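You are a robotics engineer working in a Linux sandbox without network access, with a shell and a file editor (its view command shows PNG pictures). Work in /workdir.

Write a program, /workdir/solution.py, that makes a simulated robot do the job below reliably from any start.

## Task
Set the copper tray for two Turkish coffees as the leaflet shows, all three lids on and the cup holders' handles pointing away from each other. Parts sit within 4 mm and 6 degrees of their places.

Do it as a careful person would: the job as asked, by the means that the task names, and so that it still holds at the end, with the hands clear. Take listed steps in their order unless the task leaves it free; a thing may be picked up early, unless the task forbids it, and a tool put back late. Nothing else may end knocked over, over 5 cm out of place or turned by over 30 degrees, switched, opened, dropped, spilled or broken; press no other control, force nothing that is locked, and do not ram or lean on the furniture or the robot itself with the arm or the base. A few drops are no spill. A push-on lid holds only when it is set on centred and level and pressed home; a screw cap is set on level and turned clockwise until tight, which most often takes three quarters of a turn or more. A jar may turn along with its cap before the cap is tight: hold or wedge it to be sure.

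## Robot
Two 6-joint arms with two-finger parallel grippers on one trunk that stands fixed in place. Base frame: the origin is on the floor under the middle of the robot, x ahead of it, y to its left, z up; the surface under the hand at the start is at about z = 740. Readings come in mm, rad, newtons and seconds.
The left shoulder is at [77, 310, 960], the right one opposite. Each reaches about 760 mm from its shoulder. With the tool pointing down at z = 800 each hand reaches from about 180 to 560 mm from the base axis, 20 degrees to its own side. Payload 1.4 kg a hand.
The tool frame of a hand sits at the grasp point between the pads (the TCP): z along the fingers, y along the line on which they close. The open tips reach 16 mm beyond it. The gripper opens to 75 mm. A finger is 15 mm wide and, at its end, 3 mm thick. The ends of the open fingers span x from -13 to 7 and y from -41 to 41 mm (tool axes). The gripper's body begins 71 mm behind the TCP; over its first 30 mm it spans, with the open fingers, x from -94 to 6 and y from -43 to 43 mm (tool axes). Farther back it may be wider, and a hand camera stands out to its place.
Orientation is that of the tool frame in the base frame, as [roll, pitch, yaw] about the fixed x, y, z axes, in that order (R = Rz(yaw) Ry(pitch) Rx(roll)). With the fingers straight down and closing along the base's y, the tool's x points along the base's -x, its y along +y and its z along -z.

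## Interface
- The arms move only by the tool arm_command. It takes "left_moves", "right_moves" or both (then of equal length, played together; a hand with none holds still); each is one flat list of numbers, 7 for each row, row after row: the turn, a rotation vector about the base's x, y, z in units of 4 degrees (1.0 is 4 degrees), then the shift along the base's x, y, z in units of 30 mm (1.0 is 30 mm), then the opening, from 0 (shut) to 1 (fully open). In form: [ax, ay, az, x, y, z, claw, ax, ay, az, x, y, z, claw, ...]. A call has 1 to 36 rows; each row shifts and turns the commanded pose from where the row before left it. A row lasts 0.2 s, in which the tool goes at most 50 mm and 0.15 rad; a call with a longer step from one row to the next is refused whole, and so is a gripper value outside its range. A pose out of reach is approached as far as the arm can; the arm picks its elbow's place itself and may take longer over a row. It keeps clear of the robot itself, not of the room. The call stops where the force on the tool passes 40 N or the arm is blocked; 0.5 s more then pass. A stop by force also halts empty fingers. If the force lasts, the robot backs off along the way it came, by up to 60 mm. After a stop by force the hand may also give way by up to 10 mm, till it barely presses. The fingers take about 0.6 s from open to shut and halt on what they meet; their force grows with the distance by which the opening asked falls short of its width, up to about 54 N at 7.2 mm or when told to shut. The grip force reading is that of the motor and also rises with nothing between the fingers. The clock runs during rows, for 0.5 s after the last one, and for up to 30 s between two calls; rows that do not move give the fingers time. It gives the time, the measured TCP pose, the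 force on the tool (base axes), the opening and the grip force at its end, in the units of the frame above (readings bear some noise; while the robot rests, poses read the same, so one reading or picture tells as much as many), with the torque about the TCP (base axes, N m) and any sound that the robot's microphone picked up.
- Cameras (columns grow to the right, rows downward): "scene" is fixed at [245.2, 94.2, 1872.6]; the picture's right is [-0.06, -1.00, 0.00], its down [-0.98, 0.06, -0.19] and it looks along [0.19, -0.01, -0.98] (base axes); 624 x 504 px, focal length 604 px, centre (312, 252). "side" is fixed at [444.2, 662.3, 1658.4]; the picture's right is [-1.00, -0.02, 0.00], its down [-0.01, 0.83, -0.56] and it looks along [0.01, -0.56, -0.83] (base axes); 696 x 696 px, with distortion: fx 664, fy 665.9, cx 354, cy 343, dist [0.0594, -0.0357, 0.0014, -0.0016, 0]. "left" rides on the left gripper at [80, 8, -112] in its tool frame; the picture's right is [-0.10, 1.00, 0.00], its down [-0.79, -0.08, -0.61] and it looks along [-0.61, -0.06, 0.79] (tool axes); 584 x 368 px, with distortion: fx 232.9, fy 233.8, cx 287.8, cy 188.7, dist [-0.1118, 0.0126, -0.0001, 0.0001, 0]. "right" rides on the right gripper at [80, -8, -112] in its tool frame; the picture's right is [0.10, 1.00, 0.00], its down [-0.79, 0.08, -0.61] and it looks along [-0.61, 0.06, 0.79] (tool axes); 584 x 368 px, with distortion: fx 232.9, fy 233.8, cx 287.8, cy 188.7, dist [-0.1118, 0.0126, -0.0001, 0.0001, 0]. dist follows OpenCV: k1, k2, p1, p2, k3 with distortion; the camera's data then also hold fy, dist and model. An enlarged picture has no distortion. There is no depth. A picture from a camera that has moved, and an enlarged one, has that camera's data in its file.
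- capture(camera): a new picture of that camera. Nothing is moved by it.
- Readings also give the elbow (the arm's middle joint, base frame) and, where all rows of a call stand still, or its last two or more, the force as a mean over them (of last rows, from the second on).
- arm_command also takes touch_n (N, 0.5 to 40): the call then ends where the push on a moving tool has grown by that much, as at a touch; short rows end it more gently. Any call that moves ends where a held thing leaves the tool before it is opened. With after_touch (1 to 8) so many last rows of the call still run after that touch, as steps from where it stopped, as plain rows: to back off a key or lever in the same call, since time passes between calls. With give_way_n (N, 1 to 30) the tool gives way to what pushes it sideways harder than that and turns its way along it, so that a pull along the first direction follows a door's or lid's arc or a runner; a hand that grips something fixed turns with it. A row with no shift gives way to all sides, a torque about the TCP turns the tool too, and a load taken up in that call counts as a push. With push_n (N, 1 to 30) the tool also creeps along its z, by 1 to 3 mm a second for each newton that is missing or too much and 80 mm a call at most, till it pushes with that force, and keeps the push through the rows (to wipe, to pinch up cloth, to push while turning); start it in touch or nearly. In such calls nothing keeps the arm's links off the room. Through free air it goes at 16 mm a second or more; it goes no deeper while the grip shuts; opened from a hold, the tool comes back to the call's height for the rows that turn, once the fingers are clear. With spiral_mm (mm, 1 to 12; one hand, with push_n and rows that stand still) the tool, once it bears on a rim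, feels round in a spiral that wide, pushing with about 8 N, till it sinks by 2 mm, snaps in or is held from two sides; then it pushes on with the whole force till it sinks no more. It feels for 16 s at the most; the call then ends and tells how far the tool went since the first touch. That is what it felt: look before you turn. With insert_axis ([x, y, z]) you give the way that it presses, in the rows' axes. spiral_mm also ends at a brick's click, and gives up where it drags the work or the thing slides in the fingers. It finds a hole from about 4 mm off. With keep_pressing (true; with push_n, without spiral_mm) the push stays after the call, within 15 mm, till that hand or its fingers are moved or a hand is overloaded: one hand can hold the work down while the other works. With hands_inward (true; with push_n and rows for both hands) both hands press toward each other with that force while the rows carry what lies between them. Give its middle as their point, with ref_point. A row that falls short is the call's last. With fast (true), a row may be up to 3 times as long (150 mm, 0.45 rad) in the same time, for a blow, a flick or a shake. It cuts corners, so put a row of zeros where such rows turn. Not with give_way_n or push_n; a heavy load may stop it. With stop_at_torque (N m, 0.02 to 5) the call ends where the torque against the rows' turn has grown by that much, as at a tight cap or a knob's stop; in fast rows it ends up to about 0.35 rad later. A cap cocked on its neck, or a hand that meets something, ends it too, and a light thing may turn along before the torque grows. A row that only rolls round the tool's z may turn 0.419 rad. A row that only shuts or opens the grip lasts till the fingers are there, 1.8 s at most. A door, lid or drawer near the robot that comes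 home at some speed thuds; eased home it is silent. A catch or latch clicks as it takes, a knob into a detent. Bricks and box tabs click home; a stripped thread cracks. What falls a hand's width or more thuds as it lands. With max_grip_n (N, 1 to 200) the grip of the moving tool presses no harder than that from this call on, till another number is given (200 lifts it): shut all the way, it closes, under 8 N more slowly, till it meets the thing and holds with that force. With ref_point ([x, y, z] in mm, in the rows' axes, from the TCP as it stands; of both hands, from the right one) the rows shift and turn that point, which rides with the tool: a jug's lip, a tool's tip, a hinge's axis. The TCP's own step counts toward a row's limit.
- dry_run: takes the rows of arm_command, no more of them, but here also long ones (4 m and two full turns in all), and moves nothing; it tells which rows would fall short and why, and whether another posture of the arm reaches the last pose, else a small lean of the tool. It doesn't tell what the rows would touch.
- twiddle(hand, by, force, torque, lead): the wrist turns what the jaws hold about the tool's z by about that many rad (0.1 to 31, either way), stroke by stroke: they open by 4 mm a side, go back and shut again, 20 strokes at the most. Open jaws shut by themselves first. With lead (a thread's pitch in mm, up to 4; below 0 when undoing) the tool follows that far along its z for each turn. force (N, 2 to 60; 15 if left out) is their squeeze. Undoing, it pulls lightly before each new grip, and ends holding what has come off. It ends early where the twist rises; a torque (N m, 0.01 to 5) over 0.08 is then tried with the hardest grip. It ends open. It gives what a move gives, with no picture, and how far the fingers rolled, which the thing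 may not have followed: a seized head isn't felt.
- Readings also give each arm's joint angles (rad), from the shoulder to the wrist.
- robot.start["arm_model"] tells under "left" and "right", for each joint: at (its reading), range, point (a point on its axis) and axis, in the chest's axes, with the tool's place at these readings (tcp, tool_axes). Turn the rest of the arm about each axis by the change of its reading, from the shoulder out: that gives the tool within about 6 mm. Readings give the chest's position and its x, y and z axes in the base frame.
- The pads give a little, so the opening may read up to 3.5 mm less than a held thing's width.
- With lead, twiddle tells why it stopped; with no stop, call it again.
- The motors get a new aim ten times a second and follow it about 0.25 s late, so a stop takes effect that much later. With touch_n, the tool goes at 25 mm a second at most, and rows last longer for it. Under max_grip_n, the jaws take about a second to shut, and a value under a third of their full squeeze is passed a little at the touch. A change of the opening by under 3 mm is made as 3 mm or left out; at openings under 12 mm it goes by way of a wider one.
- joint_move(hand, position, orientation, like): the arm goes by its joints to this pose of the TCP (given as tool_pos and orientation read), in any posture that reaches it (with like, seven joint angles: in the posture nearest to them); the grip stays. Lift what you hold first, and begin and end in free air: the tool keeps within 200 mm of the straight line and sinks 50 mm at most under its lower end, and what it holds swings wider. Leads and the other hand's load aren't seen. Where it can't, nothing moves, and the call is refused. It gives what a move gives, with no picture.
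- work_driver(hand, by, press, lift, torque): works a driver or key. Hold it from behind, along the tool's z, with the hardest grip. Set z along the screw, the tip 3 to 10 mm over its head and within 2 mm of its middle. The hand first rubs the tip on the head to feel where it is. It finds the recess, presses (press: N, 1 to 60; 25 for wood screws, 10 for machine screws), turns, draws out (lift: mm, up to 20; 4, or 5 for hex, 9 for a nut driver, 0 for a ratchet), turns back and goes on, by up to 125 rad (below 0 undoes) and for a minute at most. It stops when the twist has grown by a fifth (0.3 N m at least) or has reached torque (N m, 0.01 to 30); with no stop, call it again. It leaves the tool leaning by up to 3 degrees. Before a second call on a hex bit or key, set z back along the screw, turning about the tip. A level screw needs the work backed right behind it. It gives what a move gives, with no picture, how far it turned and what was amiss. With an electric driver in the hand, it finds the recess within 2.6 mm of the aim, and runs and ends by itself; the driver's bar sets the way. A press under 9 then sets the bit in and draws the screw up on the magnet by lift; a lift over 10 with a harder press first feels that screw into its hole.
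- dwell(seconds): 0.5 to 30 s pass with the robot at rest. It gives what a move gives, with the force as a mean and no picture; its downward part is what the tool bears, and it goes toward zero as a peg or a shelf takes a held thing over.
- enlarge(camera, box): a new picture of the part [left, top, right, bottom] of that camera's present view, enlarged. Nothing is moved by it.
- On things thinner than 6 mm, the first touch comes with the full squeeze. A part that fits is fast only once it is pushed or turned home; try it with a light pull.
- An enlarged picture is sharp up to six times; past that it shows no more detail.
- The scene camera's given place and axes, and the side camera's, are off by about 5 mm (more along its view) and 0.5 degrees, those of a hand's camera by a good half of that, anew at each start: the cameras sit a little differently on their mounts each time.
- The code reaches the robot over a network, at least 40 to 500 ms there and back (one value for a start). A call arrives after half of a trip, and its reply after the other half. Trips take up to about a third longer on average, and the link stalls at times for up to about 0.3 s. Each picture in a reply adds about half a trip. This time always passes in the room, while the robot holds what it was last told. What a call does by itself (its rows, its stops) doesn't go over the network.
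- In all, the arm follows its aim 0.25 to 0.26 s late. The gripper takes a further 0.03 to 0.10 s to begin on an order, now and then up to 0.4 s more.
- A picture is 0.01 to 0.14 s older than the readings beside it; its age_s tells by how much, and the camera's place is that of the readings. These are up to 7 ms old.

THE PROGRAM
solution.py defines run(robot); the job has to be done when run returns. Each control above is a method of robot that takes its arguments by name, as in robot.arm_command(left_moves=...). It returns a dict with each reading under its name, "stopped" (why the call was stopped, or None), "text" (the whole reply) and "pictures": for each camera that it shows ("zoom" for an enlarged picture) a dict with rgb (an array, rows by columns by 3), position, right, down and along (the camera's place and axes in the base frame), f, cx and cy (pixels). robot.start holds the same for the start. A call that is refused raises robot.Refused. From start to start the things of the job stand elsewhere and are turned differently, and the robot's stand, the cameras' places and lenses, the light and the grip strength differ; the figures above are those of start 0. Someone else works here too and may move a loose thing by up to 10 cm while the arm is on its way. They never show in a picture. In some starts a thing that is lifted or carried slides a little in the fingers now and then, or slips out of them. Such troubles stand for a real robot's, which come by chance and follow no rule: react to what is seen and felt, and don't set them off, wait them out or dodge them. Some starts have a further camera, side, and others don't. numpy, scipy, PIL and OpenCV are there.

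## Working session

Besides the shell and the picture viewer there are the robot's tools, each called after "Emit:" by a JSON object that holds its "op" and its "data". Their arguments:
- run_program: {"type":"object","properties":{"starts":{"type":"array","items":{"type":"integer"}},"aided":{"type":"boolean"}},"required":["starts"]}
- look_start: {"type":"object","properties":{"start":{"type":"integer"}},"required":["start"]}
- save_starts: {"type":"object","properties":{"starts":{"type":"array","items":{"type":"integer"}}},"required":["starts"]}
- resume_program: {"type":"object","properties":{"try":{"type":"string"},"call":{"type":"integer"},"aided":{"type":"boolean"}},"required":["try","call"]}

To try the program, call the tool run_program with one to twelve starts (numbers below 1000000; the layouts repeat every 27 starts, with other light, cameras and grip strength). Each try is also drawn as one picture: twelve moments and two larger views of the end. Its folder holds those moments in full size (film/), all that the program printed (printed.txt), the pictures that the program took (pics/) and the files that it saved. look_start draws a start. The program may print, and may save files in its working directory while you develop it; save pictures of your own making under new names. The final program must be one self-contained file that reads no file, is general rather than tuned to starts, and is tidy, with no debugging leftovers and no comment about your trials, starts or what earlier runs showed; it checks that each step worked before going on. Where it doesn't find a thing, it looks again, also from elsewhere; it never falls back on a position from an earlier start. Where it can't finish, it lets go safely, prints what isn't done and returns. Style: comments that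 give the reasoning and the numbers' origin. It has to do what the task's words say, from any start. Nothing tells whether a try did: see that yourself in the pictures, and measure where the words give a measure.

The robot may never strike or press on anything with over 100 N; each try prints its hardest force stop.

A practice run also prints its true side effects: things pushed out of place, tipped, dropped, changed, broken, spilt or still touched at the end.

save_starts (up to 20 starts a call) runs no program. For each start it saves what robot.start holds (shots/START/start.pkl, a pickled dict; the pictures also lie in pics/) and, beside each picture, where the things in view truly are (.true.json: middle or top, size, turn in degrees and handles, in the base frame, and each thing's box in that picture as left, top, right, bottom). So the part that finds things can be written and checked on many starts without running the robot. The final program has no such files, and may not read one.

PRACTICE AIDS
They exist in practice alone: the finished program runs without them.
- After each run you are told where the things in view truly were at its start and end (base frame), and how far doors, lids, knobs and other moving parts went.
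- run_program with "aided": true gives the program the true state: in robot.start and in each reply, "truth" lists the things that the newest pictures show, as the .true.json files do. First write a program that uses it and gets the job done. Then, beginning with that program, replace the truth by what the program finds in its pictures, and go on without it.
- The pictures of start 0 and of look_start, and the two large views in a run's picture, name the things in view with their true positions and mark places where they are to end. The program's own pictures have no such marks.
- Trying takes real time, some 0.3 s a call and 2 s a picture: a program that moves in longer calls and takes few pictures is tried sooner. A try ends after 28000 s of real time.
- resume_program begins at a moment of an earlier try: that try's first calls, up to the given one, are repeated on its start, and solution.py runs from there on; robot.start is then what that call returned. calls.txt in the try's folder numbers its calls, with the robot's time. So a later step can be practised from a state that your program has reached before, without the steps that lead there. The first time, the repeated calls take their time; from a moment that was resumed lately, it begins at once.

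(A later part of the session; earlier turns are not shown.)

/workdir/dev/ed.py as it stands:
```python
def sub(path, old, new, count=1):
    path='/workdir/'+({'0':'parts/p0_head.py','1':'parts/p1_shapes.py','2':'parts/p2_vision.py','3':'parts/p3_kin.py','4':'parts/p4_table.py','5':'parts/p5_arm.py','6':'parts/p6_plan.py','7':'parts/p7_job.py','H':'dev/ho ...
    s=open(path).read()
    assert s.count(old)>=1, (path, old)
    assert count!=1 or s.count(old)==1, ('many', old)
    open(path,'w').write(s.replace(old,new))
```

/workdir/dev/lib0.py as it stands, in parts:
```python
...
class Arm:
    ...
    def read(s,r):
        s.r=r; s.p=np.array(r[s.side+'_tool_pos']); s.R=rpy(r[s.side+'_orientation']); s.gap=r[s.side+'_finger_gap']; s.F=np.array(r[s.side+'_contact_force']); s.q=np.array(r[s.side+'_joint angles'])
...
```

```bash
cd /workdir && cat parts/p4_table.py
```

```text
# ------------------------------------------------------------------ the map of the table

PARTS = {BOWL: 1, BOWL_LID: 1, GLASS: 2, SAUCER: 2, HOLDER: 2, CUP: 2, CUP_LID: 2}     # from the leaflet
# What sits on what, and how much higher its foot is then.
SITS_ON = {BOWL_LID: (BOWL, 38.6), HOLDER: (SAUCER, 3.8), CUP: (HOLDER, 13.9), CUP_LID: (CUP, 39.4)}


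class Ground:
    """Heights of all that isn't a part, in cells of 4 mm: the table, the boards, the cloth,
    the leaflet and the robot's own bench."""

    cell, corner, shape = 4.0, np.array([60.0, -800.0]), (235, 400)

    def __init__(self, view, tray):
        self.x, self.y = (np.indices(self.shape) + 0.5) * self.cell + self.corner[:, None, None]
        points = np.c_[self.x.ravel(), self.y.ravel(), np.full(self.x.size, TABLE + BOARD / 2)]
        uv = view.project(points)[0].reshape(*self.shape, 2)
        shown = view.shows(points, 3).reshape(self.shape)
        data = view.sample(cv2.blur(view.data, (5, 5)), uv)
        glare = view.sample(view.rgb, uv).max(axis=-1) > 245
        # Hues count from the wood's, which fills most of the middle of the table.
        middle = shown & ~glare & (self.x > 200) & (self.x < 700) & (np.abs(self.y) < 500)
        green = np.where(shown, np.percentile(data[middle, 1], 55) - data[..., 1], 0)
        # The boards are 0.5 greener than it, the cloth about 1; it may go on outside the picture.
        cloth = cv2.morphologyEx(np.uint8(green > 0.76), cv2.MORPH_OPEN, np.ones((7, 7)))
        cloth = cv2.morphologyEx(cloth, cv2.MORPH_CLOSE, np.ones((7, 7)))
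        cloth |= cv2.dilate(cloth, np.ones((21, 21))) & np.uint8(~shown)
        leaflet = self.find_leaflet(data[..., 0] - data[..., 2] / 1.5)
        # In the sun's glare the hues are cut off: the boards turn white, while the wood stays yellow.
        teal = np.where(glare, 1.3 - (data[..., 1] + data[..., 2]) / 0.1, green / 0.2 - 1.8)
        bare = (cloth == 0) & (leaflet == 0) & (TRAY.outside(tray.pose.into(points)[:, :2]) > 0).reshape(self.shape)
        teal = np.where(shown & bare, np.clip(teal, -1, 1), 0).astype(np.float32)
        self.heights = np.full(self.shape, TABLE, np.float32)
        for _ in range(2):
            board = self.find_board(teal)
            self.heights[board] = TABLE + BOARD
            teal[board] = -1
        # The heap of cloth is up to 100 mm high and falls off toward its border.
        inside = cv2.distanceTransform(cv2.dilate(cloth, np.ones((3, 3))), cv2.DIST_L2, 3) * self.cell
        self.heights = np.maximum(self.heights, TABLE + np.maximum(np.minimum(2.5 * inside, 100), leaflet))
        self.heights[self.x < 168] = 880                  # the bench that the arms stand on
        self.levels = np.arange(TABLE + 2, 1040, self.cell)
        self.aside = np.array([cv2.distanceTransform(np.uint8(self.heights < z), cv2.DIST_L2, 3).clip(0, 99)
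                               for z in self.levels]) * self.cell - self.cell / 2
        step = cv2.morphologyEx(self.heights.astype(np.float32), cv2.MORPH_GRADIENT, np.ones((2, 2)))
        self.level_for = cv2.distanceTransform(np.uint8(step < 1), cv2.DIST_L2, 3) * self.cell

    def find_board(self, teal):
        """The cells of the rectangle of 220 by 290 mm that holds the most teal and has the least round it."""
        best, area = 0.25, np.zeros(self.shape, bool)
        u, v = (np.indices((101, 101)) - 50) * self.cell
        for yaw in np.radians(np.arange(0, 180, 1.5)):
            def beyond(u, v):
                return np.maximum(np.abs(u * math.cos(yaw) + v * math.sin(yaw)) - 145,
                                  np.abs(v * math.cos(yaw) - u * math.sin(yaw)) - 110)
            d = beyond(u, v)
            kernel = np.clip(-d / 3, -1, 1) * (d < 12) * np.where(d < -12, 0.2, 1)
            scores = cv2.filter2D(teal, -1, np.float32(kernel / np.abs(kernel).sum()), borderType=cv2.BORDER_CONSTANT)
            at = np.unravel_index(scores.argmax(), self.shape)
            if scores[at] > best:
                best, area = scores[at], beyond(self.x - self.x[at], self.y - self.y[at]) < 0
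        return area

    def find_leaflet(self, blue):
        """Heights of the leaflet.  It faces the robot and leans back by 37 degrees.  Its lower edge is
        410 mm long; behind the parts, no other step from wood to something bluer is as long."""
        step = np.clip(np.roll(blue, -2, axis=0) - np.roll(blue, 2, axis=0), -0.25, 0.25)
        edge = cv2.blur(np.float32(step), (103, 1)) * (self.x > 620) * (self.x < 790)
        at = np.unravel_index(edge.argmax(), self.shape)
        across = np.abs(self.y - self.y[at]) < 230
        return np.clip((self.x - self.x[at] + 10) / math.tan(math.radians(37)), 0, 280) * across

    def index(self, points):
        cells = ((np.asarray(points)[..., :2] - self.corner) / self.cell).astype(np.intp)
        return np.clip(cells[..., 0], 0, self.shape[0] - 1), np.clip(cells[..., 1], 0, self.shape[1] - 1)

    def distance(self, points):
        i, j = self.index(points)
        level = np.clip((points[..., 2] - TABLE) / self.cell, 0, len(self.levels) - 1).astype(np.intp)
        above = points[..., 2] - self.heights[i, j]
        return np.where(above < 0, above, np.minimum(above, self.aside[level, i, j]))

    def support(self, point, radius):
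        """The height that a foot of this radius stands on, and whether that is sure to be level."""
        at = self.index(point)
        if self.level_for[at] > radius + 6 and self.heights[at] < TABLE + BOARD + 1:
            return float(self.heights[at]), True
        return TABLE + BOARD / 2, False


def find_tray(view, like=None):
    """The tray in the scene picture.  Its rim gives the place.  The rings tell which way round it
    is; if they are covered, it is taken to lie about like before."""
    top = view.facing(np.array([480.0, 50.0, TABLE + 8]), 480, 0.5, along=-UP)
    finder, guesses = Finder(top), []
    for yaw in np.radians(np.arange(0, 180, 3)):
        rows = Thing(TRAY, Pose([480, 50, TABLE], about_z(yaw))).edges(top.pose.p, 2.5)
        score, shift = finder.best(rows[rows[:, 9] == PLAIN], 95)[0]
        guesses.append((score, yaw, top.ray_to(top.size / 2 + shift, TABLE + 8)))
    trays = []
    for _, yaw, point in sorted(guesses, key=lambda g: -g[0])[:3]:
        for flip in (0, math.pi):
            if like is None or math.cos(yaw + flip - like.pose.yaw) >= 0:
                tray = Thing(TRAY, Pose([*point[:2], TABLE], about_z(yaw + flip)))
                fit([view], [tray], [loose(tray, 8, 0.1, 0.05, 4)], [8, 5, 3, 2])
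                trays.append(tray)
    return max(trays, key=lambda tray: tray.score + tray.gold)


def turn_to_handle(view, holder, screens, known=True):
    """Turns a holder about its axis to where the picture shows its handle, and tells whether it did.
    Each sample that is found speaks for a turn, each that isn't against it: a handle in plain view
    gathers 5 or more that way, other edges under 2.  A known turn yields only to a clear case."""
    start, evidence = holder.pose, []
    poses = [start * Pose(R=about_z(angle)) for angle in np.radians(np.arange(0, 360, 3))]
    for holder.pose in poses:
        rows = holder.edges(view.pose.p, 3.0, screens, handle_only=True)
        rows = rows[view.shows(rows[:, :3], 3)]
        _, offset, strength, _ = view.measure(rows, 3.0) if len(rows) else (0, np.zeros((0, 1)), 0, 0)
        evidence.append(((strength * np.exp(-0.5 * offset ** 2)).max(axis=1) - 0.35).sum())
    holder.pose = start if known and max(evidence) < max(evidence[0] + 3, 2) else poses[np.argmax(evidence)]
    return holder.pose is not start


# How a part may rest, from the likely to the unlikely: standing, also on a board's edge; lying on a level; leaning.
STANDING, LYING, LEANING = MANNERS = range(3)


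def attitudes(shape, manner):
    """The azimuths and tilts of a shape's axis to look for."""
    if manner == STANDING:
        return [(0.0, 0.0)] + [(a, math.radians(18)) for a in np.arange(6) * math.pi / 3]
    tilts = shape.rests[1:] if manner == LYING else np.radians(np.arange(33, 170, 14))
    return [(a, tilt) for tilt in tilts for a in (np.arange(24) * math.pi / 12 if tilt < 3 else [0.0])]


def guesses(view, point, reach, shapes, manner, count=1):
    """The best places of the shapes' outlines within reach of a point, as (score, part)."""
    finder, found = Finder(view.facing(point, reach + 54, 1.0)), []
    for shape in shapes:
        for azimuth, tilt in attitudes(shape, manner):
            part = Thing(shape, shape.resting(point, TABLE + BOARD / 2, azimuth, tilt))
            height = part.middle[2]
            part.pose = part.pose.shifted(point - part.middle)
            for score, shift in finder.best(part.edges(view.pose.p, 5.0, with_handle=False), 54, count):
                middle = finder.view.ray_to(finder.view.size / 2 + shift, height)
                found.append((score, Thing(shape, part.pose.shifted(middle - point))))
    return sorted(found, key=lambda guess: -guess[0])


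def seek(view, part, screens, tool=None):
    """Looks for a part within 20 mm of where it should show, and tells whether it fits clearly better
    elsewhere.  One that a tool holds may also have swung about the line between the pads."""
    start, before, seen = part.pose, part.score, max(part.seen, 1)
    finder, found = Finder(view.facing(part.middle, 80, 1.0)), []
    for angle in np.radians([0, -12, 12, -25, 25] if tool else [0]):
        part.pose = start.turned(turn(angle * tool.R[:, 1]), tool.p) if tool else start
        shift = finder.best(part.edges(view.pose.p, 4.0, screens), 60)[0][1]
        shift = finder.view.pose.R[:, :2] @ shift
        ray, held_by = unit(part.middle - view.pose.p), tool.R[:, 1] if tool else UP
        if abs(ray @ held_by) > 0.3:               # it stays between the pads, or on what it stands on
            shift -= ray * (shift @ held_by) / (ray @ held_by)
        part.pose = part.pose.shifted(shift)
        fit([view], [part], [loose(part, 4, 4, 7, 7) if tool or not part.flat else loose(part, 4, 0.1, 0.1, 10)],
            [5, 3, 2, 1.5], screens)
        found.append((part.score * min(1, 1.1 * part.seen / seen), part.pose))       # hiding edges is no gain
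    score, pose = max(found, key=lambda f: f[0])
    part.score, part.pose = (score, pose) if score > before + 0.08 else (before, start)
    return part.pose is pose


def turn_onto(eye, view, things, screens, astray):
    """Turns a hand's camera till its picture, which may be astray mm off, roughly agrees with the map."""
    rows = np.vstack([thing.edges(view.pose.p, 4.0, screens) for thing in things])
    rows = rows[view.shows(rows[:, :3], 10)]
    if len(rows):
        finder = Finder(view.facing(rows[:, :3].mean(axis=0), 210 + astray, 1.0))
        (_, shift), roll = max(((finder.best(rows, 210, 1, roll)[0], roll)
                                for roll in np.radians(np.arange(-(astray // 7), astray // 7 + 1))),
                               key=lambda found: found[0][0])
        angle = finder.view.pose.R @ [*(shift[::-1] * [1, -1] / finder.view.f), -roll]
        eye.apply(np.r_[np.cross(angle, eye.pivot - view.pose.p), angle])


class Table:
    """Where the tray and the parts are believed to be."""

    def __init__(self, ground, tray, parts=()):
        self.ground, self.tray, self.parts = ground, tray, list(parts)
        self.past = None               # the last picture in which no part was missed, and their places in it

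    def without(self, parts):
        return Table(self.ground, self.tray, [part for part in self.parts if part not in parts])

    @property
    def things(self):
        return [self.tray] + self.parts

    def missing(self):
        return [shape for shape, count in PARTS.items() if sum(p.shape is shape for p in self.parts) < count]

    def on_tray(self, point, margin=0.0):
        return bool(np.all(np.abs(self.tray.pose.into(point)[:2]) < TRAY.half + margin))

    def support(self, part):
        """The height that a part rests on, and whether that is sure to be level.  A lying part touches
        along a line under its axis."""
        ends, radius = ([0], part.shape.foot) if part.tilt < 35 else ([0, part.shape.height], 3.0)
        points = part.pose.out(np.outer(ends, UP))
        if any(self.on_tray(point, part.shape.foot) for point in points):
            return TABLE + TRAY.floor + 1, False
        supports = {self.ground.support(point, radius) for point in points}
        return supports.pop() if len(supports) == 1 else (TABLE + BOARD / 2, False)

    def clearance(self, balls, radii, skip=()):
        """The least gap between anything on the table and each set of balls (..., n, 3)."""
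        gaps = self.ground.distance(balls)
        low, high = balls.reshape(-1, 3).min(axis=0), balls.reshape(-1, 3).max(axis=0)
        for thing in self.things:
            middle, reach = thing.middle, thing.shape.bound + 70
            if thing not in skip and np.all((middle > low - reach) & (middle < high + reach)):
                near = np.sum((balls - middle) ** 2, axis=-1) < reach ** 2
                gaps[near] = np.minimum(gaps[near], thing.shape.distance(thing.pose.into(balls[near])))
        return (gaps - radii).min(axis=-1)

    def rest(self, view, part, screens):
        """Fits a part that rests on something.  A far camera can't tell its height, so the part is
        slid along the line of sight till it touches what the map has under it.  Gives its merit."""
        for reaches in ([5, 3], [2.5, 1.5]):
            height, level = self.support(part)
            ray = part.middle - view.pose.p
            part.pose = part.pose.shifted(ray * (height - part.lowest) / ray[2])
            part.settle(height, 8 * level)
            freedom = loose(part, 5, 0.2, 0.2) if part.flat else loose(part, 5, 1.5, 10)
            fit([view], [part], [freedom], reaches, screens, with_handle=False)
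        if part.shape is HOLDER and part.score > FAINT:
            turn_to_handle(view, part, screens, known=False)
        fit([view], [part], [loose(part, 2, 0.2, 0.2 if part.flat else 4, 4)], [1.5, 1], screens, step=2.0)
        # Odd attitudes need better proof: lying, head down, aslant on a level place, or more so than on a board's edge.
        aslant = np.abs(np.degrees(part.shape.rests) - part.tilt).min()
        odd = part.lying + (part.tilt > 110) + (level and 8 < part.tilt < 35) + 2 * (aslant > 30)
        return part.score + 0.5 * part.gold - 0.13 * odd

    def search(self, view, closer, manner, screens=()):
        """Looks for the missing parts in a picture, patch by patch.  closer(point) gives an enlarged
        picture of a likely spot; the spot goes to the shape that fits it best."""
        found, spots = [], []
        if not self.missing():
            return
        # Within 3.5 degrees of a patch's middle a part looks much the same.
        half = 0.06 * (view.pose.p[2] - TABLE) + 12
        for x in np.arange(200 + half, 860 + half, 2 * half):
            for y in np.arange(-640 + half, 720 + half, 2 * half):
                point = np.array([x, y, TABLE + 30])
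                if view.shows(point + half * np.array([[1, 1, 0], [1, -1, 0], [-1, 1, 0], [-1, -1, 0]]), 8).any():
                    found += guesses(view, point, 1.25 * half, self.missing(), manner, 2)
        for score, guess in sorted(found, key=lambda g: -g[0]):
            if score < 0.25 or len(spots) > 24 or not self.missing():
                break
            if (guess.shape in self.missing() and view.shows(guess.middle, 10)[0]
                    and self.ground.distance(guess.middle) > -25 and not self.taken(guess, view)
                    and all(np.linalg.norm(guess.middle - spot) > 20 for spot in spots)):
                spots.append(guess.middle)
                self.identify(closer(guess.middle), guess.middle, self.parts + list(screens), max(manner, LYING))

    def replace(self, doubted, view, closer):
        """Looks for what is missing, and for the doubted parts as if they were: a like part that stands
        in plain view shows that one of them is a mistake."""
        self.parts = self.without(doubted).parts
        self.search(view, closer, STANDING)
        for part in doubted:
            if part.shape in self.missing():
                self.parts.append(part)

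    def search_stacks(self, closer, margin):
        """Looks for the missing parts on those that they fit: one may have slipped into its place.  One rim
        can pass for another, so the two together have to fit better than the lower alone, by so many samples."""
        for shape, (lower, height) in SITS_ON.items():
            for base in [part for part in self.parts if part.shape is lower and part.tilt < 8]:
                part = Thing(shape, base.pose * Pose(height * UP))
                if shape in self.missing() and all(np.linalg.norm(p.middle - part.middle) > 8 for p in self.parts):
                    view, others, proofs = closer(part.middle), self.without([base]).parts, []
                    for stack in ([Thing(lower, base.pose)], [Thing(lower, base.pose), part]):
                        freedoms = [Freedom(stack, base.middle, spread_of(2, 0.1, 0.1, 2)), loose(part, 0.3, 0.1, 0.5)]
                        fit([view], stack, freedoms, [3, 2, 1.5], others + stack, step=2.0, with_handle=False)
                        proofs.append(sum((thing.score - FOUND) * thing.seen for thing in stack))
                    if min(part.score, part.gold) > FOUND and proofs[1] > proofs[0] + margin:
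                        self.parts.append(part)

    def identify(self, view, point, screens, last=LEANING):
        """Adds the part that shows near the point, if it is one that is missing."""
        tried = {}
        for manner in range(last + 1):
            found, merits = guesses(view, point, 20, PARTS if manner == STANDING else self.missing(), manner), {}
            for score, part in sorted(found, key=lambda g: -g[0] - 0.05 * (g[1].tilt < 1)):
                if sum(other.shape is part.shape for other in merits) < 3 and score > 0.6 * found[0][0]:
                    merits[part] = self.rest(view, part, screens)
            tried |= merits
            if any(part.tilt < 1 and merit > 1.05 for part, merit in merits.items()):     # it plainly stands
                break
        part = max(tried, key=tried.get, default=None)
        if (part and min(part.score, part.gold) > FOUND and part.shape in self.missing()
                and not self.taken(part, view) and not self.always_there(part)):
            self.parts.append(part)

    def taken(self, part, view):
        """Whether a known part, or the tray's rings and rim, show where this one is guessed."""
        if any(np.linalg.norm(p.middle - part.middle) < 0.6 * (p.shape.radius + part.shape.radius) for p in self.parts):
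            return True
        rows, eye = part.edges(view.pose.p, 5.0), self.tray.pose.into(view.pose.p)
        rays, gold = self.tray.pose.into(rows[:, :3]) - eye, rows[:, 9] != PLAIN
        floor = (eye + rays * (TRAY.ring_z - eye[2]) / rays[:, 2:])[:, :2]
        on_ring = np.any([np.abs(np.linalg.norm(floor - (x, y), axis=1) - r) < 3 for x, y, r in TRAY.rings.values()], 0)
        on_rim = np.abs(TRAY.outside(floor) + 4) < 7
        return on_ring[gold].sum() > 0.38 * gold.sum() or (on_ring | on_rim).sum() > 0.5 * len(rows)

    def always_there(self, part):
        """Whether its outline fits the earlier picture as well, though no part stood there."""
        if not self.past or any(np.linalg.norm(part.middle - middle) < 25 for middle in self.past[1]):
            return False
        twin = Thing(part.shape, part.pose)
        fit([self.past[0]], [twin], [loose(twin, 2, 0.2, 1, 1)], [3, 1.5, 1], self.parts, step=2.0)
        return twin.score > 0.75 * part.score
```

```bash
cd /workdir && sed -n 294,308p parts/p7_job.py; cat dev/hooks.py | head -150; cat dev/build.py
```

```text
                thing.pose = pose
        arm.update()
        if agreed:
            arm.learn(eye)
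            for thing in near:                     # each is doubted once; the scene camera has the last word
                if (thing.seen > 40 and thing.score < 0.2 and thing not in targets and not thing.doubted
                        and np.linalg.norm(thing.middle - views[0].pose.p) < 300):
                    thing.doubted = self.stale = True
        return agreed

    # -------------------------------------------------------------- choosing what to do

    def choose(self, seats):
        """The next move of a step, and its seat.  Each of two like parts goes to the seat that
        suits both best.  What is in the way is put aside first."""


# ---- dev hooks
import time, pickle, traceback, os
np.set_printoptions(precision=1,suppress=True,linewidth=170)
def _draw(view,things,screens=(),step=3.0):
    im=view.rgb.copy()
    for t in things:
        rows=t.edges(view.pose.p,step,screens)
        if not len(rows): continue
        uv,n,sc,_=view.across(rows); uv=uv+n*(rows[:,10]*sc*(rows[:,9]==PLAIN))[:,None]
        for (u,v),kind,ok in zip(uv,rows[:,9],view.shows(rows[:,:3])):
            if ok: cv2.circle(im,(int((u-.5)*16),int((v-.5)*16)),14,[(0,255,0),(0,0,255),(255,0,255)][int(kind)],-1,cv2.LINE_AA,4)
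    return im
_N=[0]; _last={}; _calls=[0]
_fit=fit
def fit(views,things,freedoms,*a,**k):
    _fit(views,things,freedoms,*a,**k); _last.update(views=views,things=things,freedoms=freedoms,screens=a[1] if len(a)>1 else ())
    if len(views)==2:
        _N[0]+=1; os.makedirs('dbg',exist_ok=True)
        im=np.hstack([cv2.resize(_draw(v,things,a[1]),(584,368)) for v in views]); cv2.imwrite(f'dbg/{_N[0]:03d}.jpg',im[...,::-1],[1,88])
        e=freedoms[0]
        print(f'   L{_N[0]} c{_calls[0]} eye',e.moved[:3],np.degrees(e.moved[3:]),'|',' '.join(f'{f.members[0].shape.name}{f.moved[:3]}{np.degrees(f.moved[3:])}' for f in freedoms[1:] if len(f.members)==1 and f.members[0] in _last.get('focus',())),'|',' '.join(f'{t.shape.name}:{t.score:.2f}/{t.seen}' for t in things if t.seen))
def _wrap(cls,name,before=None,after=None):
    f=getattr(cls,name)
    def g(self,*a,**k):
        if before: before(self,*a,**k)
        r=f(self,*a,**k)
        if after: after(self,r,*a,**k)
        return r
    setattr(cls,name,g)
_wrap(Job,'look',lambda s,arm,point,targets,*a,**k:_last.update(focus=list(targets)+[arm.held]))
_wrap(Job,'survey',None,lambda s,r:print(f'SURVEY c{_calls[0]} t{time.time()-_T0:.0f} tray',s.table.tray.pose.p,f'{math.degrees(s.table.tray.pose.yaw):.0f}','; '.join(f'{p.shape.name}{p.middle.round().astype(int).tolist()} {p.score:.2f}/{p.gold:.2f}'+(f' T{p.tilt:.0f}' if p.tilt>1 else '') for p in s.table.parts),'MISSING',[m.name for m in s.table.missing()]))
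_wrap(Job,'choose',None,lambda s,r,seats:print(f'CHOOSE c{_calls[0]} t{time.time()-_T0:.0f}',r[0].part.shape.name,r[0].part.middle,r[0].arm.name,f'cost {r[0].cost:.1f} lean {degrees_between((r[0].part.pose*r[0].stance.open*r[0].grip).axis,-UP):.0f}',r[1] and r[1].ring,r[0].relay and (r[0].relay.p,r[0].relay.axis)))
_wrap(Job,'take',None,lambda s,r,m:m.arm.held or print('! REPLAN',m.part.shape.name))
_wrap(Arm,'fingers',None,lambda s,r,o,**k:print('   fingers',o,'gap',s.gap))
_wrap(Arm,'calibrate',lambda s:_last.update(m=s.mount),lambda s,r:print('   mount',r,s.mount.p-_last['m'].p))
_wrap(Arm,'line',None,lambda s,r,goal,*a,**k:print('   line miss',s.tool.p-goal.p,'sag',s.sag*1e3) if VERBOSE else None)
def _placed(s,r,arm,seat,relay=None):
    p=_last['load']; g=relay or seat.pose
    print(f'PUT c{_calls[0]}',p.shape.name,'relay' if relay else 'ok' if seat.part else 'REJECT',p.pose.p-g.p,f'tilt {p.tilt:.1f} score {p.score:.2f} yaw {math.degrees(wrap(p.pose.yaw-g.yaw)) if p.shape is HOLDER else 0:.1f}')
_wrap(Job,'put',lambda s,arm,*a:_last.update(load=arm.held),_placed)
_wrap(Job,'sits',None,lambda s,r,seat,view,cov:print('   sits' if r else 'UNSEAT',seat.shape.name,seat.ring,f'{seat.part.score:.2f}/{seat.part.seen} aside %.1f twist %.1f'%seat.errors(seat.part),f'tilt {seat.part.tilt:.1f}'))
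_seek=seek
def seek(view,part,*a):
    p,s0=part.pose,part.score; r=_seek(view,part,*a)
    if r: print('SEEK',part.shape.name,bool(a[1]),f'{s0:.2f}->{part.score:.2f}',part.pose.p-p.p,np.degrees(turn_of(part.pose.R@p.R.T)))
    return r
_tth=turn_to_handle
def turn_to_handle(view,h,screens,known=True):
    p=h.pose; r=_tth(view,h,screens,known)
    if r and known: print('HANDLE turned by',round(math.degrees(wrap(h.pose.yaw-p.yaw))))
    return r
_wrap(Arm,'trim',lambda s,p,*a:_last.update(own=s.tool.into(p),tc=_calls[0]),lambda s,r,p,goal,*a:print('   trim',goal-p,'->',goal-s.tool.out(_last['own']),_calls[0]-_last['tc']))
def _scene_cmp(s,*a):
    T=s.robot.capture(camera='scene').get('truth')
    if not T: return
    _last['truth']=T; tp,tt=_true(s.table.tray); tr=Pose([*tp[:2],740],about_z(math.radians(tt['yaw'])))
    for seat in s.seats:
        if seat.part and not any(o.below is seat and o.part for o in s.seats):
            p,t=_true(seat.part); r=TRAY.rings[seat.ring][:2]
            if t: print('   TOP',seat.shape.name,seat.ring,'est',s.table.tray.pose.into(seat.part.middle)[:2]-r,'true',tr.into(p)[:2]-r,'view',s.table.tray.pose.R.T@unit(p-s.scene.pose.p))
_wrap(Job,'inspect',None,_scene_cmp)
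def _nest(s,*a):
    for seat in s.seats:
        if seat.below and seat.below.part and not any(o.below is seat and o.part for o in s.seats):
            base=seat.below.part; lower=base.shape; part=Thing(seat.shape,base.pose*Pose(seat.height*UP))
            view, others, proofs = s.closer(part.middle), s.table.without([base,seat.part]).parts, []
            for stack in ([Thing(lower, base.pose)], [Thing(lower, base.pose), part]):
                freedoms = [Freedom(stack, base.middle, spread_of(2, 0.1, 0.1, 2)), loose(part, 0.3, 0.1, 0.5)]
                fit([view], stack, freedoms, [3, 2, 1.5], others + stack, step=2.0, with_handle=False)
                proofs.append(sum((thing.score - FOUND) * thing.seen for thing in stack))
            print('   NEST',seat.shape.name.replace(' ','_'),bool(seat.part),f'{part.score:.2f}/{part.gold:.2f}/{proofs[1]-proofs[0]:.0f}')
_wrap(Job,'inspect',None,_nest)
VERBOSE=False; LIMIT_S=5500; TRIES=12
_TN={SAUCER:'metal saucer',HOLDER:'cup holder',CUP:'porcelain cup',CUP_LID:'small cup lid',GLASS:'small water glass',BOWL:'footed sweet bowl',BOWL_LID:'large sweet lid',TRAY:'copper coffee tray'}
def _true(thing):
    c=[t for t in _last.get('truth',[]) if t['name']==_TN[thing.shape]]
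    if not c: return None,None
    t=min(c,key=lambda t:np.linalg.norm(t['centre']-thing.middle)); p=np.array(t['centre'],float)
    if thing.shape is HOLDER: p-=9.5*about_z(math.radians(t['yaw']))[:,0]
    return p,t
def _cmp(s,r,arm,point,targets,*a,**k):
    tp,tt=_true(s.table.tray)
    if tp is None or not s.table.on_tray(point): return
    out=[]
    for th in {*targets,arm.held}-{None,s.table.tray}:
        p,t=_true(th)
        if p is None: continue
        e=s.table.tray.pose.into(th.middle); tr=Pose([*tp[:2],740],about_z(math.radians(tt['yaw']))).into(p)
        ring=min(TRAY.rings.values(),key=lambda r:np.hypot(*(e[:2]-r[:2])))
        out.append(f"{th.shape.name} est{e-[*ring[:2],0]} T{th.tilt:.1f} true{tr-[*ring[:2],0]} T{t['tilt']}")
    print('      =',' ; '.join(out),'tray',tp[:2],tt['yaw'],'view',s.table.tray.pose.R.T@unit(point-(arm.tool*arm.mount).p))
_wrap(Job,'look',None,_cmp)
def _chk(s,r,arm,seat,relay=None):
    if seat and seat.part and seat.shape is SAUCER and 'truth' in _last:
        s.park(arm); wide=View(s.robot.start['pictures']['scene']); v=enlarged(s.robot,'scene',wide,s.table.tray.middle,170); tray=Thing(TRAY,s.table.tray.pose); p=Thing(SAUCER,seat.part.pose)
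        fit([v],[tray],[loose(tray,3,.01,.01,1)],[6,4,2.5,1.5],s.riders); fit([v],[p],[loose(p,3,.01,.01,1)],[5,3,1.5],[])
        print('SCENE saucer',tray.pose.into(p.pose.p)[:2]-TRAY.rings[seat.ring][:2],tray.score,p.score)


class _Robot:
    def __init__(s,r): s._r=r; s.start=r.start; s.Refused=r.Refused
    def __getattr__(s,n):
        f=getattr(s._r,n)
        def g(**k):
            _calls[0]+=1
            if time.time()-_T0>LIMIT_S: print('! dev time limit'); raise SystemError
            r=f(**k)
            if r.get('truth') and n in('capture',): _last['truth']=r['truth']
            return r
        return g
_run=run
def run(robot):
    global _T0; _T0=time.time()
    try: _run(_Robot(robot))
    except Trouble: traceback.print_exc(file=__import__('sys').stdout)
    print('real time',time.time()-_T0)
DUMP=True
def _dump(s,r,arm,views,point,targets,astray):
    if not DUMP or not r: return
    os.makedirs('dump',exist_ok=True)
    pickle.dump(dict(views=[dict(png=cv2.imencode('.png',v.rgb)[1],f=v.f,c=v.centre,dist=v.dist,p=v.pose.p,R=v.pose.R) for v in views],
        things=[dict(name=t.shape.name,p=t.pose.p,R=t.pose.R,flat=t.flat,score=t.score,held=t is arm.held,fitted=t in _last['things'],rider=t in s.riders,target=t in targets) for t in s.table.things],
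        tool=(arm.tool.p,arm.tool.R),gap=arm.gap,side=arm.side,truth=_last.get('truth'),point=point),open(f'dump/{_N[0]:03d}.pkl','wb'))
_wrap(Job,'match',None,_dump)
def _inf(s,r,arm,place,*a):
    if 0:
        import copy; a=copy.copy(arm); a.robot=None; _last['inf']=1; print('! infinite stance',r[0],place.p)
        P=lambda q:(q.p,q.R)
        pickle.dump(dict(things=[(t.shape.name,P(t.pose),t is arm.held) for t in s.table.things],grip=P(arm.grip),place=P(place),state=arm.state,mount=P(arm.mount),side=arm.side,heights=s.table.ground.heights),open('inf.pkl','wb'))
_wrap(Job,'stance_for',None,_inf)
SURVEY_ONLY=False
def _save_table(s,r):
    P=lambda q:(q.p,q.R)
    if not os.path.exists('table.pkl'): pickle.dump(dict(things=[(t.shape.name,P(t.pose),t.flat) for t in s.table.things],ground=dict(s.table.ground.__dict__,aside=None),start={k:v for k,v in s.robot.start.items() if k!='truth'}),open('table.pkl','wb'))
    if SURVEY_ONLY: raise SystemError
_wrap(Job,'survey',None,_save_table)

_F=[]
def _f0(s,path,learn=True): _last['f']=(s.q.copy(),s.heading.copy(),s.sag.copy())
def _f1(s,r,path,learn=True):
    _F.append(dict(kind='follow',side=s.side,learn=learn,q0=_last['f'][0],h0=_last['f'][1],sag=_last['f'][2],h=s.heading.copy(),path=np.array(path[-4:]),n=len(path),q=s.q.copy(),aim=joints_for(s.aim.p,s.aim.R,s.side)[0],held=s.held and s.held.shape.name,c=_calls[0])); pickle.dump(_F,open('follow.pkl','wb'))
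_wrap(Arm,'follow',_f0,_f1)
def _t1(s,r,*a):
    _F.append(dict(kind='trim',side=s.side,q0=_last['f'][0],h0=_last['f'][1],sag=_last['f'][2],h=s.heading.copy(),q=s.q.copy(),aim=joints_for(s.aim.p,s.aim.R,s.side)[0],held=s.held and s.held.shape.name,c=_calls[0]))
_wrap(Arm,'trim',lambda s,*a:_f0(s,0),_t1)
import glob,sys
def source(upto=None):
    return ''.join(open(f).read() for f in sorted(glob.glob('/workdir/parts/p*.py')) if upto is None or f.split('/')[-1]<upto)
if __name__=='__main__':
    s=source()
    if 'dev' in sys.argv:
        s+=open('/workdir/dev/hooks.py').read()+'''
_run2=run
def run(robot):
    import contextlib
    with open('log.txt','w',buffering=1) as f, contextlib.redirect_stdout(f):
        try: _run2(robot)
        except Exception: traceback.print_exc(file=f)
    print(''.join(l[:200] for l in open('log.txt') if l.startswith(('!','real','Trouble','Done','Not done')) or 'Error' in l or 'Trouble:' in l))
'''
    open('/workdir/solution.py','w').write(s); print(len(s.splitlines()),'lines')
```

```bash
cd /workdir && python - <<'E'
import sys; sys.path.insert(0,'dev')
from ed import sub
sub(1,"self.doubted = False                         # a hand's camera has missed it at this pose","self.doubted = False                         # a hand's camera has missed it here, or found it ill seated")
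E
cp -r parts parts_bak8 && python dev/build.py dev && python -c "import ast;ast.parse(open('solution.py').read())" && python -c "import solution" && df -h /workdir /tmp | tail -2; du -sh runs
```

```text
2275 lines
/dev/vda        252G  8.2G   73G  11% /
/dev/vda        252G  8.2G   73G  11% /
6.1G	runs
```

Emit:
{"op": "run_program", "data": {"starts": [98,208,103,104,105,106], "aided": true}}

```text
start 98: the program ran to its end; ended at 1729 s after 1193 calls; force stops 0; side effects: none; picture: runs/047_start98/film.png
truly, at the start (base frame, mm): copper coffee tray middle [505.0, -35.0, 747.0], turned -90.0 degrees; metal saucer middle [414.0, 195.0, 756.0], turned -62.0 degrees; cup holder middle [416.0, 402.0, 761.0], turned 92.0 degrees; porcelain cup middle [558.0, 216.0, 770.0], turned 172.0 degrees; small cup lid middle [569.0, 348.0, 770.0], turned -15.0 degrees; small water glass middle [645.0, 351.0, 784.0], turned -111.0 degrees; metal saucer middle [411.0, -263.0, 756.0], turned -73.0 degrees; cup holder middle [380.0, -410.0, 763.0], turned 132.0 degrees; porcelain cup middle [550.0, -270.0, 770.0], turned -90.0 degrees; small cup lid middle [515.0, -448.0, 768.0], turned 96.0 degrees; small water glass middle [666.0, -385.0, 784.0], turned -37.0 degrees; footed sweet bowl middle [643.0, 205.0, 770.0], turned -90.0 degrees; large sweet lid middle [643.0, -275.0, 776.0], turned -90.0 degrees; cup board middle [545.0, 255.0, 744.0], turned -90.0 degrees; sweets board middle [545.0, -325.0, 744.0], turned -90.0 degrees; teal t-shirt middle [666.0, 511.0, 771.0], its own corners (two of the hem, then the upper outer ends) [[700.0, 483.0, 742.0], [642.0, 494.0, 741.0], [580.0, 479.0, 741.0], [714.0, 548.0, 741.0]], the middle of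 its top edge [609.0, 526.0, 762.0], 20% lying open
truly, at the end (base frame, mm): copper coffee tray middle [505.0, -35.0, 747.0], turned -90.0 degrees; metal saucer middle [468.0, 53.0, 752.0], turned -38.0 degrees; cup holder middle [468.0, 62.0, 769.0], turned 89.0 degrees; porcelain cup middle [467.0, 53.0, 784.0], turned -4.0 degrees; small cup lid middle [467.0, 54.0, 823.0], turned 160.0 degrees; small water glass middle [564.0, 46.0, 780.0], turned -176.0 degrees; metal saucer middle [466.0, -123.0, 752.0], turned -84.0 degrees; cup holder middle [467.0, -132.0, 769.0], turned -90.0 degrees; porcelain cup middle [466.0, -123.0, 784.0], turned -65.0 degrees; small cup lid middle [467.0, -122.0, 823.0], turned 122.0 degrees; small water glass middle [562.0, -117.0, 780.0], turned -39.0 degrees; footed sweet bowl middle [542.0, -35.0, 766.0], turned -112.0 degrees; large sweet lid middle [541.0, -36.0, 810.0], turned -95.0 degrees
Trouble: the glass does not sit well
Trouble: the glass or a thing near it is not where it was
Trouble: the left arm was stopped: stopped in row 6 (left hand): the held thing left the tool; the commanded pose is now the measured one
Done: the tray is set.
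real time 2699.9153707027435

start 208: the program ran to its end; ended at 1015 s after 781 calls; force stops 0; side effects: none; picture: runs/047_start208/film.png
truly, at the start (base frame, mm): copper coffee tray middle [477.0, 77.0, 747.0], turned -8.0 degrees; metal saucer middle [404.0, 313.0, 756.0], turned 13.0 degrees; cup holder middle [393.0, 524.0, 761.0], turned -154.0 degrees; porcelain cup middle [508.0, 284.0, 770.0], turned 32.0 degrees; small cup lid middle [549.0, 433.0, 770.0], turned -1.0 degrees; small water glass middle [679.0, 412.0, 784.0], turned 92.0 degrees; metal saucer middle [452.0, -159.0, 756.0], turned 159.0 degrees; cup holder middle [399.0, -286.0, 769.0], turned -172.0 degrees; porcelain cup middle [564.0, -149.0, 770.0], turned -68.0 degrees; small cup lid middle [562.0, -346.0, 768.0], turned -5.0 degrees; small water glass middle [680.0, -323.0, 784.0], turned -179.0 degrees; footed sweet bowl middle [634.0, 273.0, 770.0], turned 163.0 degrees; large sweet lid middle [643.0, -175.0, 776.0], turned -90.0 degrees; cup board middle [545.0, 355.0, 744.0], turned -90.0 degrees
truly, at the end (base frame, mm): copper coffee tray middle [477.0, 77.0, 747.0], turned -8.0 degrees; metal saucer middle [385.0, 51.0, 752.0], turned 68.0 degrees; cup holder middle [376.0, 53.0, 769.0], turned 172.0 degrees; porcelain cup middle [385.0, 51.0, 784.0], turned -126.0 degrees; small cup lid middle [384.0, 51.0, 823.0], turned -74.0 degrees; small water glass middle [567.0, 122.0, 780.0], turned -3.0 degrees; metal saucer middle [560.0, 27.0, 752.0], turned -173.0 degrees; cup holder middle [570.0, 26.0, 769.0], turned -10.0 degrees; porcelain cup middle [560.0, 27.0, 784.0], turned 18.0 degrees; small cup lid middle [559.0, 27.0, 823.0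], turned 81.0 degrees; small water glass middle [405.0, 147.0, 780.0], turned -167.0 degrees; footed sweet bowl middle [482.0, 113.0, 766.0], turned 156.0 degrees; large sweet lid middle [483.0, 113.0, 810.0], turned -51.0 degrees
Trouble: the right arm was stopped: stopped in row 16 (right hand): the held thing left the tool; the commanded pose is now the measured one
! REPLAN glass
Done: the tray is set.
real time 1541.6290726661682

start 103: the program ran to its end; ended at 1244 s after 882 calls; force stops 0; side effects: none; picture: runs/047_start103/film.png
truly, at the start (base frame, mm): copper coffee tray middle [505.0, 65.0, 747.0], turned -90.0 degrees; metal saucer middle [404.0, 309.0, 756.0], turned 157.0 degrees; cup holder middle [415.0, 456.0, 769.0], turned -32.0 degrees; porcelain cup middle [535.0, 278.0, 770.0], turned -123.0 degrees; small cup lid middle [551.0, 426.0, 770.0], turned 50.0 degrees; small water glass middle [678.0, 411.0, 784.0], turned -24.0 degrees; metal saucer middle [428.0, -196.0, 756.0], turned -34.0 degrees; cup holder middle [314.0, -330.0, 761.0], turned -117.0 degrees; porcelain cup middle [570.0, -195.0, 770.0], turned 11.0 degrees; small cup lid middle [537.0, -333.0, 770.0], turned -78.0 degrees; small water glass middle [609.0, -328.0, 784.0], turned 167.0 degrees; footed sweet bowl middle [627.0, 269.0, 770.0], turned 149.0 degrees; large sweet lid middle [674.0, -202.0, 776.0], turned 51.0 degrees; sweets board middle [545.0, -225.0, 744.0], turned -90.0 degrees; cup board middle [545.0, 355.0, 744.0], turned -90.0 degrees
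truly, at the end (base frame, mm): copper coffee tray middle [505.0, 65.0, 747.0], turned -90.0 degrees; metal saucer middle [468.0, -24.0, 752.0], turned 131.0 degrees; cup holder middle [468.0, 163.0, 769.0], turned 89.0 degrees; porcelain cup middle [468.0, 153.0, 784.0], turned 67.0 degrees; small cup lid middle [467.0, 152.0, 823.0], turned 180.0 degrees; small water glass middle [564.0, 148.0, 780.0], turned -125.0 degrees; metal saucer middle [467.0, 154.0, 752.0], turned 64.0 degrees; cup holder middle [469.0, -33.0, 769.0], turned -90.0 degrees; porcelain cup middle [467.0, -23.0, 784.0], turned -1.0 degrees; small cup lid middle [467.0, -24.0, 823.0], turned -165.0 degrees; small water glass middle [563.0, -18.0, 780.0], turned -161.0 degrees; footed sweet bowl middle [541.0, 65.0, 766.0], turned 72.0 degrees; large sweet lid middle [540.0, 65.0, 810.0], turned 26.0 degrees
Trouble: the bowl lid does not sit well
Done: the tray is set.
real time 1779.0795159339905

start 104: the program ran to its end; ended at 1400 s after 906 calls; force stops 0; side effects: none; picture: runs/047_start104/film.png
truly, at the start (base frame, mm): copper coffee tray middle [505.0, 65.0, 747.0], turned -90.0 degrees; metal saucer middle [410.0, 309.0, 756.0], turned -171.0 degrees; cup holder middle [412.0, 449.0, 769.0], turned 121.0 degrees; porcelain cup middle [535.0, 269.0, 770.0], turned 21.0 degrees; small cup lid middle [542.0, 408.0, 770.0], turned 2.0 degrees; small water glass middle [617.0, 423.0, 784.0], turned -84.0 degrees; metal saucer middle [457.0, -180.0, 756.0], turned -90.0 degrees; cup holder middle [285.0, -148.0, 761.0], turned 76.0 degrees; porcelain cup middle [656.0, -35.0, 762.0], turned -2.0 degrees; small cup lid middle [527.0, -296.0,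 770.0], turned -2.0 degrees; small water glass middle [678.0, -387.0, 760.0], turned -4.0 degrees; footed sweet bowl middle [628.0, 318.0, 770.0], turned -84.0 degrees; large sweet lid middle [637.0, -203.0, 776.0], turned -143.0 degrees; cup board middle [525.0, 357.0, 744.0], turned -84.0 degrees; sweets board middle [545.0, -225.0, 744.0], turned -90.0 degrees; teal t-shirt middle [666.0, 611.0, 771.0], its own corners (two of the hem, then the upper outer ends) [[700.0, 583.0, 742.0], [642.0, 594.0, 741.0], [580.0, 579.0, 741.0], [714.0, 648.0, 741.0]], the middle of its top edge [609.0, 626.0, 762.0], 20% lying open
truly, at the end (base frame, mm): copper coffee tray middle [505.0, 65.0, 747.0], turned -90.0 degrees; metal saucer middle [467.0, -24.0, 752.0], turned 159.0 degrees; cup holder middle [467.0, 163.0, 769.0], turned 91.0 degrees; porcelain cup middle [466.0, 153.0, 784.0], turned 155.0 degrees; small cup lid middle [466.0, 152.0, 823.0], turned -118.0 degrees; small water glass middle [564.0, 146.0, 780.0], turned 162.0 degrees; metal saucer middle [467.0, 154.0, 752.0], turned -67.0 degrees; cup holder middle [467.0, -32.0, 769.0], turned -91.0 degrees; porcelain cup middle [467.0, -23.0, 784.0], turned -59.0 degrees; small cup lid middle [467.0, -23.0, 823.0], turned 33.0 degrees; small water glass middle [564.0, -17.0, 780.0], turned 124.0 degrees; footed sweet bowl middle [541.0, 66.0, 766.0], turned -147.0 degrees; large sweet lid middle [540.0, 66.0, 810.0], turned -174.0 degrees
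Trouble: the left arm was stopped: stopped in row 10 (left hand): the held thing left the tool; the commanded pose is now the measured one
Trouble: the right arm was stopped: stopped in row 9 (right hand): the held thing left the tool; the commanded pose is now the measured one
Trouble: the glass has swung too far in the fingers
Done: the tray is set.
real time 1880.9014840126038

start 105: the program ran to its end; ended at 1026 s after 706 calls; force stops 0; side effects: none; picture: runs/047_start105/film.png
truly, at the start (base frame, mm): copper coffee tray middle [482.0, 89.0, 747.0], turned -14.0 degrees; metal saucer middle [404.0, 296.0, 756.0], turned 7.0 degrees; cup holder middle [416.0, 450.0, 769.0], turned 31.0 degrees; porcelain cup middle [550.0, 300.0, 770.0], turned -90.0 degrees; small cup lid middle [550.0, 410.0, 770.0], turned -90.0 degrees; small water glass middle [668.0, 458.0, 784.0], turned -110.0 degrees; metal saucer middle [430.0, -156.0, 756.0], turned 68.0 degrees; cup holder middle [371.0, -325.0, 761.0], turned -114.0 degrees; porcelain cup middle [544.0, -96.0, 764.0], turned -148.0 degrees; small cup lid middle [550.0, -280.0, 770.0], turned -90.0 degrees; small water glass middle [473.0, -319.0, 784.0], turned -155.0 degrees; footed sweet bowl middle [635.0, 318.0, 770.0], turned -175.0 degrees; large sweet lid middle [643.0, -175.0, 776.0], turned -90.0 degrees; sweets board middle [545.0, -225.0, 744.0], turned -90.0 degrees; cup board middle [545.0, 355.0, 744.0], turned -90.0 degrees
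truly, at the end (base frame, mm): copper coffee tray middle [482.0, 89.0, 747.0], turned -14.0 degrees; metal saucer middle [559.0, 32.0, 752.0], turned -7.0 degrees; cup holder middle [567.0, 30.0, 769.0], turned -13.0 degrees; porcelain cup middle [559.0, 31.0, 784.0], turned -30.0 degrees; small cup lid middle [559.0, 32.0, 823.0], turned 112.0 degrees; small water glass middle [576.0, 125.0, 780.0], turned -113.0 degrees; metal saucer middle [387.0, 73.0, 752.0], turned 151.0 degrees; cup holder middle [379.0, 75.0, 769.0], turned 166.0 degrees; porcelain cup middle [387.0, 73.0, 784.0], turned 98.0 degrees; small cup lid middle [387.0, 73.0, 823.0], turned -31.0 degrees; small water glass middle [417.0, 164.0, 780.0], turned 172.0 degrees; footed sweet bowl middle [489.0, 124.0, 766.0], turned 107.0 degrees; large sweet lid middle [489.0, 124.0, 810.0], turned -43.0 degrees
Trouble: the saucer or a thing near it is not where it was
Done: the tray is set.
real time 1445.99982213974

start 106: the program ran to its end; ended at 1021 s after 791 calls; force stops 0; side effects: none; picture: runs/047_start106/film.png
truly, at the start (base frame, mm): copper coffee tray middle [531.0, 55.0, 747.0], turned -2.0 degrees; metal saucer middle [422.0, 291.0, 756.0], turned 168.0 degrees; cup holder middle [400.0, 478.0, 765.0], turned 174.0 degrees; porcelain cup middle [541.0, 395.0, 770.0], turned -151.0 degrees; small cup lid middle [623.0, 452.0, 770.0], turned 101.0 degrees; small water glass middle [669.0, 378.0, 784.0], turned 73.0 degrees; metal saucer middle [447.0, -136.0, 756.0], turned -107.0 degrees; cup holder middle [403.0, -257.0, 769.0], turned 122.0 degrees; porcelain cup middle [550.0, -170.0, 770.0], turned -90.0 degrees; small cup lid middle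 [563.0, -347.0, 768.0], turned 3.0 degrees; small water glass middle [569.0, -240.0, 784.0], turned -32.0 degrees; footed sweet bowl middle [643.0, 305.0, 770.0], turned -90.0 degrees; large sweet lid middle [647.0, -198.0, 776.0], turned 174.0 degrees; sweets board middle [545.0, -225.0, 744.0], turned -90.0 degrees; cup board middle [545.0, 355.0, 744.0], turned -90.0 degrees
truly, at the end (base frame, mm): copper coffee tray middle [531.0, 55.0, 747.0], turned -2.0 degrees; metal saucer middle [443.0, 20.0, 752.0], turned 85.0 degrees; cup holder middle [627.0, 14.0, 769.0], turned -4.0 degrees; porcelain cup middle [442.0, 21.0, 784.0], turned 162.0 degrees; small cup lid middle [617.0, 14.0, 823.0], turned 84.0 degrees; small water glass middle [616.0, 110.0, 780.0], turned 16.0 degrees; metal saucer middle [617.0, 14.0, 752.0], turned -65.0 degrees; cup holder middle [433.0, 21.0, 769.0], turned 177.0 degrees; porcelain cup middle [617.0, 13.0, 784.0], turned -8.0 degrees; small cup lid middle [442.0, 21.0, 823.0], turned -162.0 degrees; small water glass middle [452.0, 117.0, 780.0], turned 77.0 degrees; footed sweet bowl middle [531.0, 91.0, 766.0], turned -93.0 degrees; large sweet lid middle [532.0, 91.0, 810.0], turned -125.0 degrees
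Trouble: the glass or a thing near it is not where it was
Trouble: the holder does not sit well
Done: the tray is set.
real time 1496.0465984344482
```

```bash
cd /workdir && cat dev/chk.py && cat dev/ov.sh && ls runs/047_start98 | head -20
```

```text
# lines: start: tray x y yaw | x y [yaw for holders] ... in the tool's order
import sys,numpy as np
R={'bowl':(0,35.9),'g-':(-82,57.9),'g+':(82,57.9),'s-':(-88,-38.1),'s+':(88,-38.1)}
for l in sys.stdin:
    if not l.strip(): continue
    n,r=l.split(':'); it=[list(map(float,x.split())) for x in r.split(',')]
    tx,ty,yaw=it[0]; a=np.radians(yaw); M=np.array([[np.cos(a),-np.sin(a)],[np.sin(a),np.cos(a)]])
    errs=[];tw=[]
    for p in it[1:]:
        q=np.array(p[:2])
        if len(p)==3:
            q=q-9.5*np.array([np.cos(np.radians(p[2])),np.sin(np.radians(p[2]))])
        q=M.T@(q-[tx,ty]); k=min(R,key=lambda k:np.hypot(*(q-R[k]))); errs.append(round(float(np.hypot(*(q-R[k]))),1))
        if len(p)==3: tw.append((p[2]-yaw-(180 if k=='s-' else 0)+180)%360-180)
    print(n,'max',max(errs),errs,'handles',tw)
#!/bin/bash
grep -E "^(CHOOSE|PUT|Trouble|!|UNSEAT|SURVEY|SEEK|HANDLE)" /workdir/runs/$1/log.txt | sed 's/^SURVEY \(c[0-9]*\) .*\(MISSING.*\)/SURVEY \1 \2/; s/ t[0-9]* / /; s/array//g; s/Trouble: the//; s/or a thing near it is not where it was/NWIW/; s/  */ /g' | awk -v p="$2" '$0~p{f=1} f' | head -${3:-80} | cut -c1-${4:-130}
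calls.txt
dbg
dump
film
film.png
follow.pkl
log.txt
pics
printed.txt
solution.py
table.pkl
```

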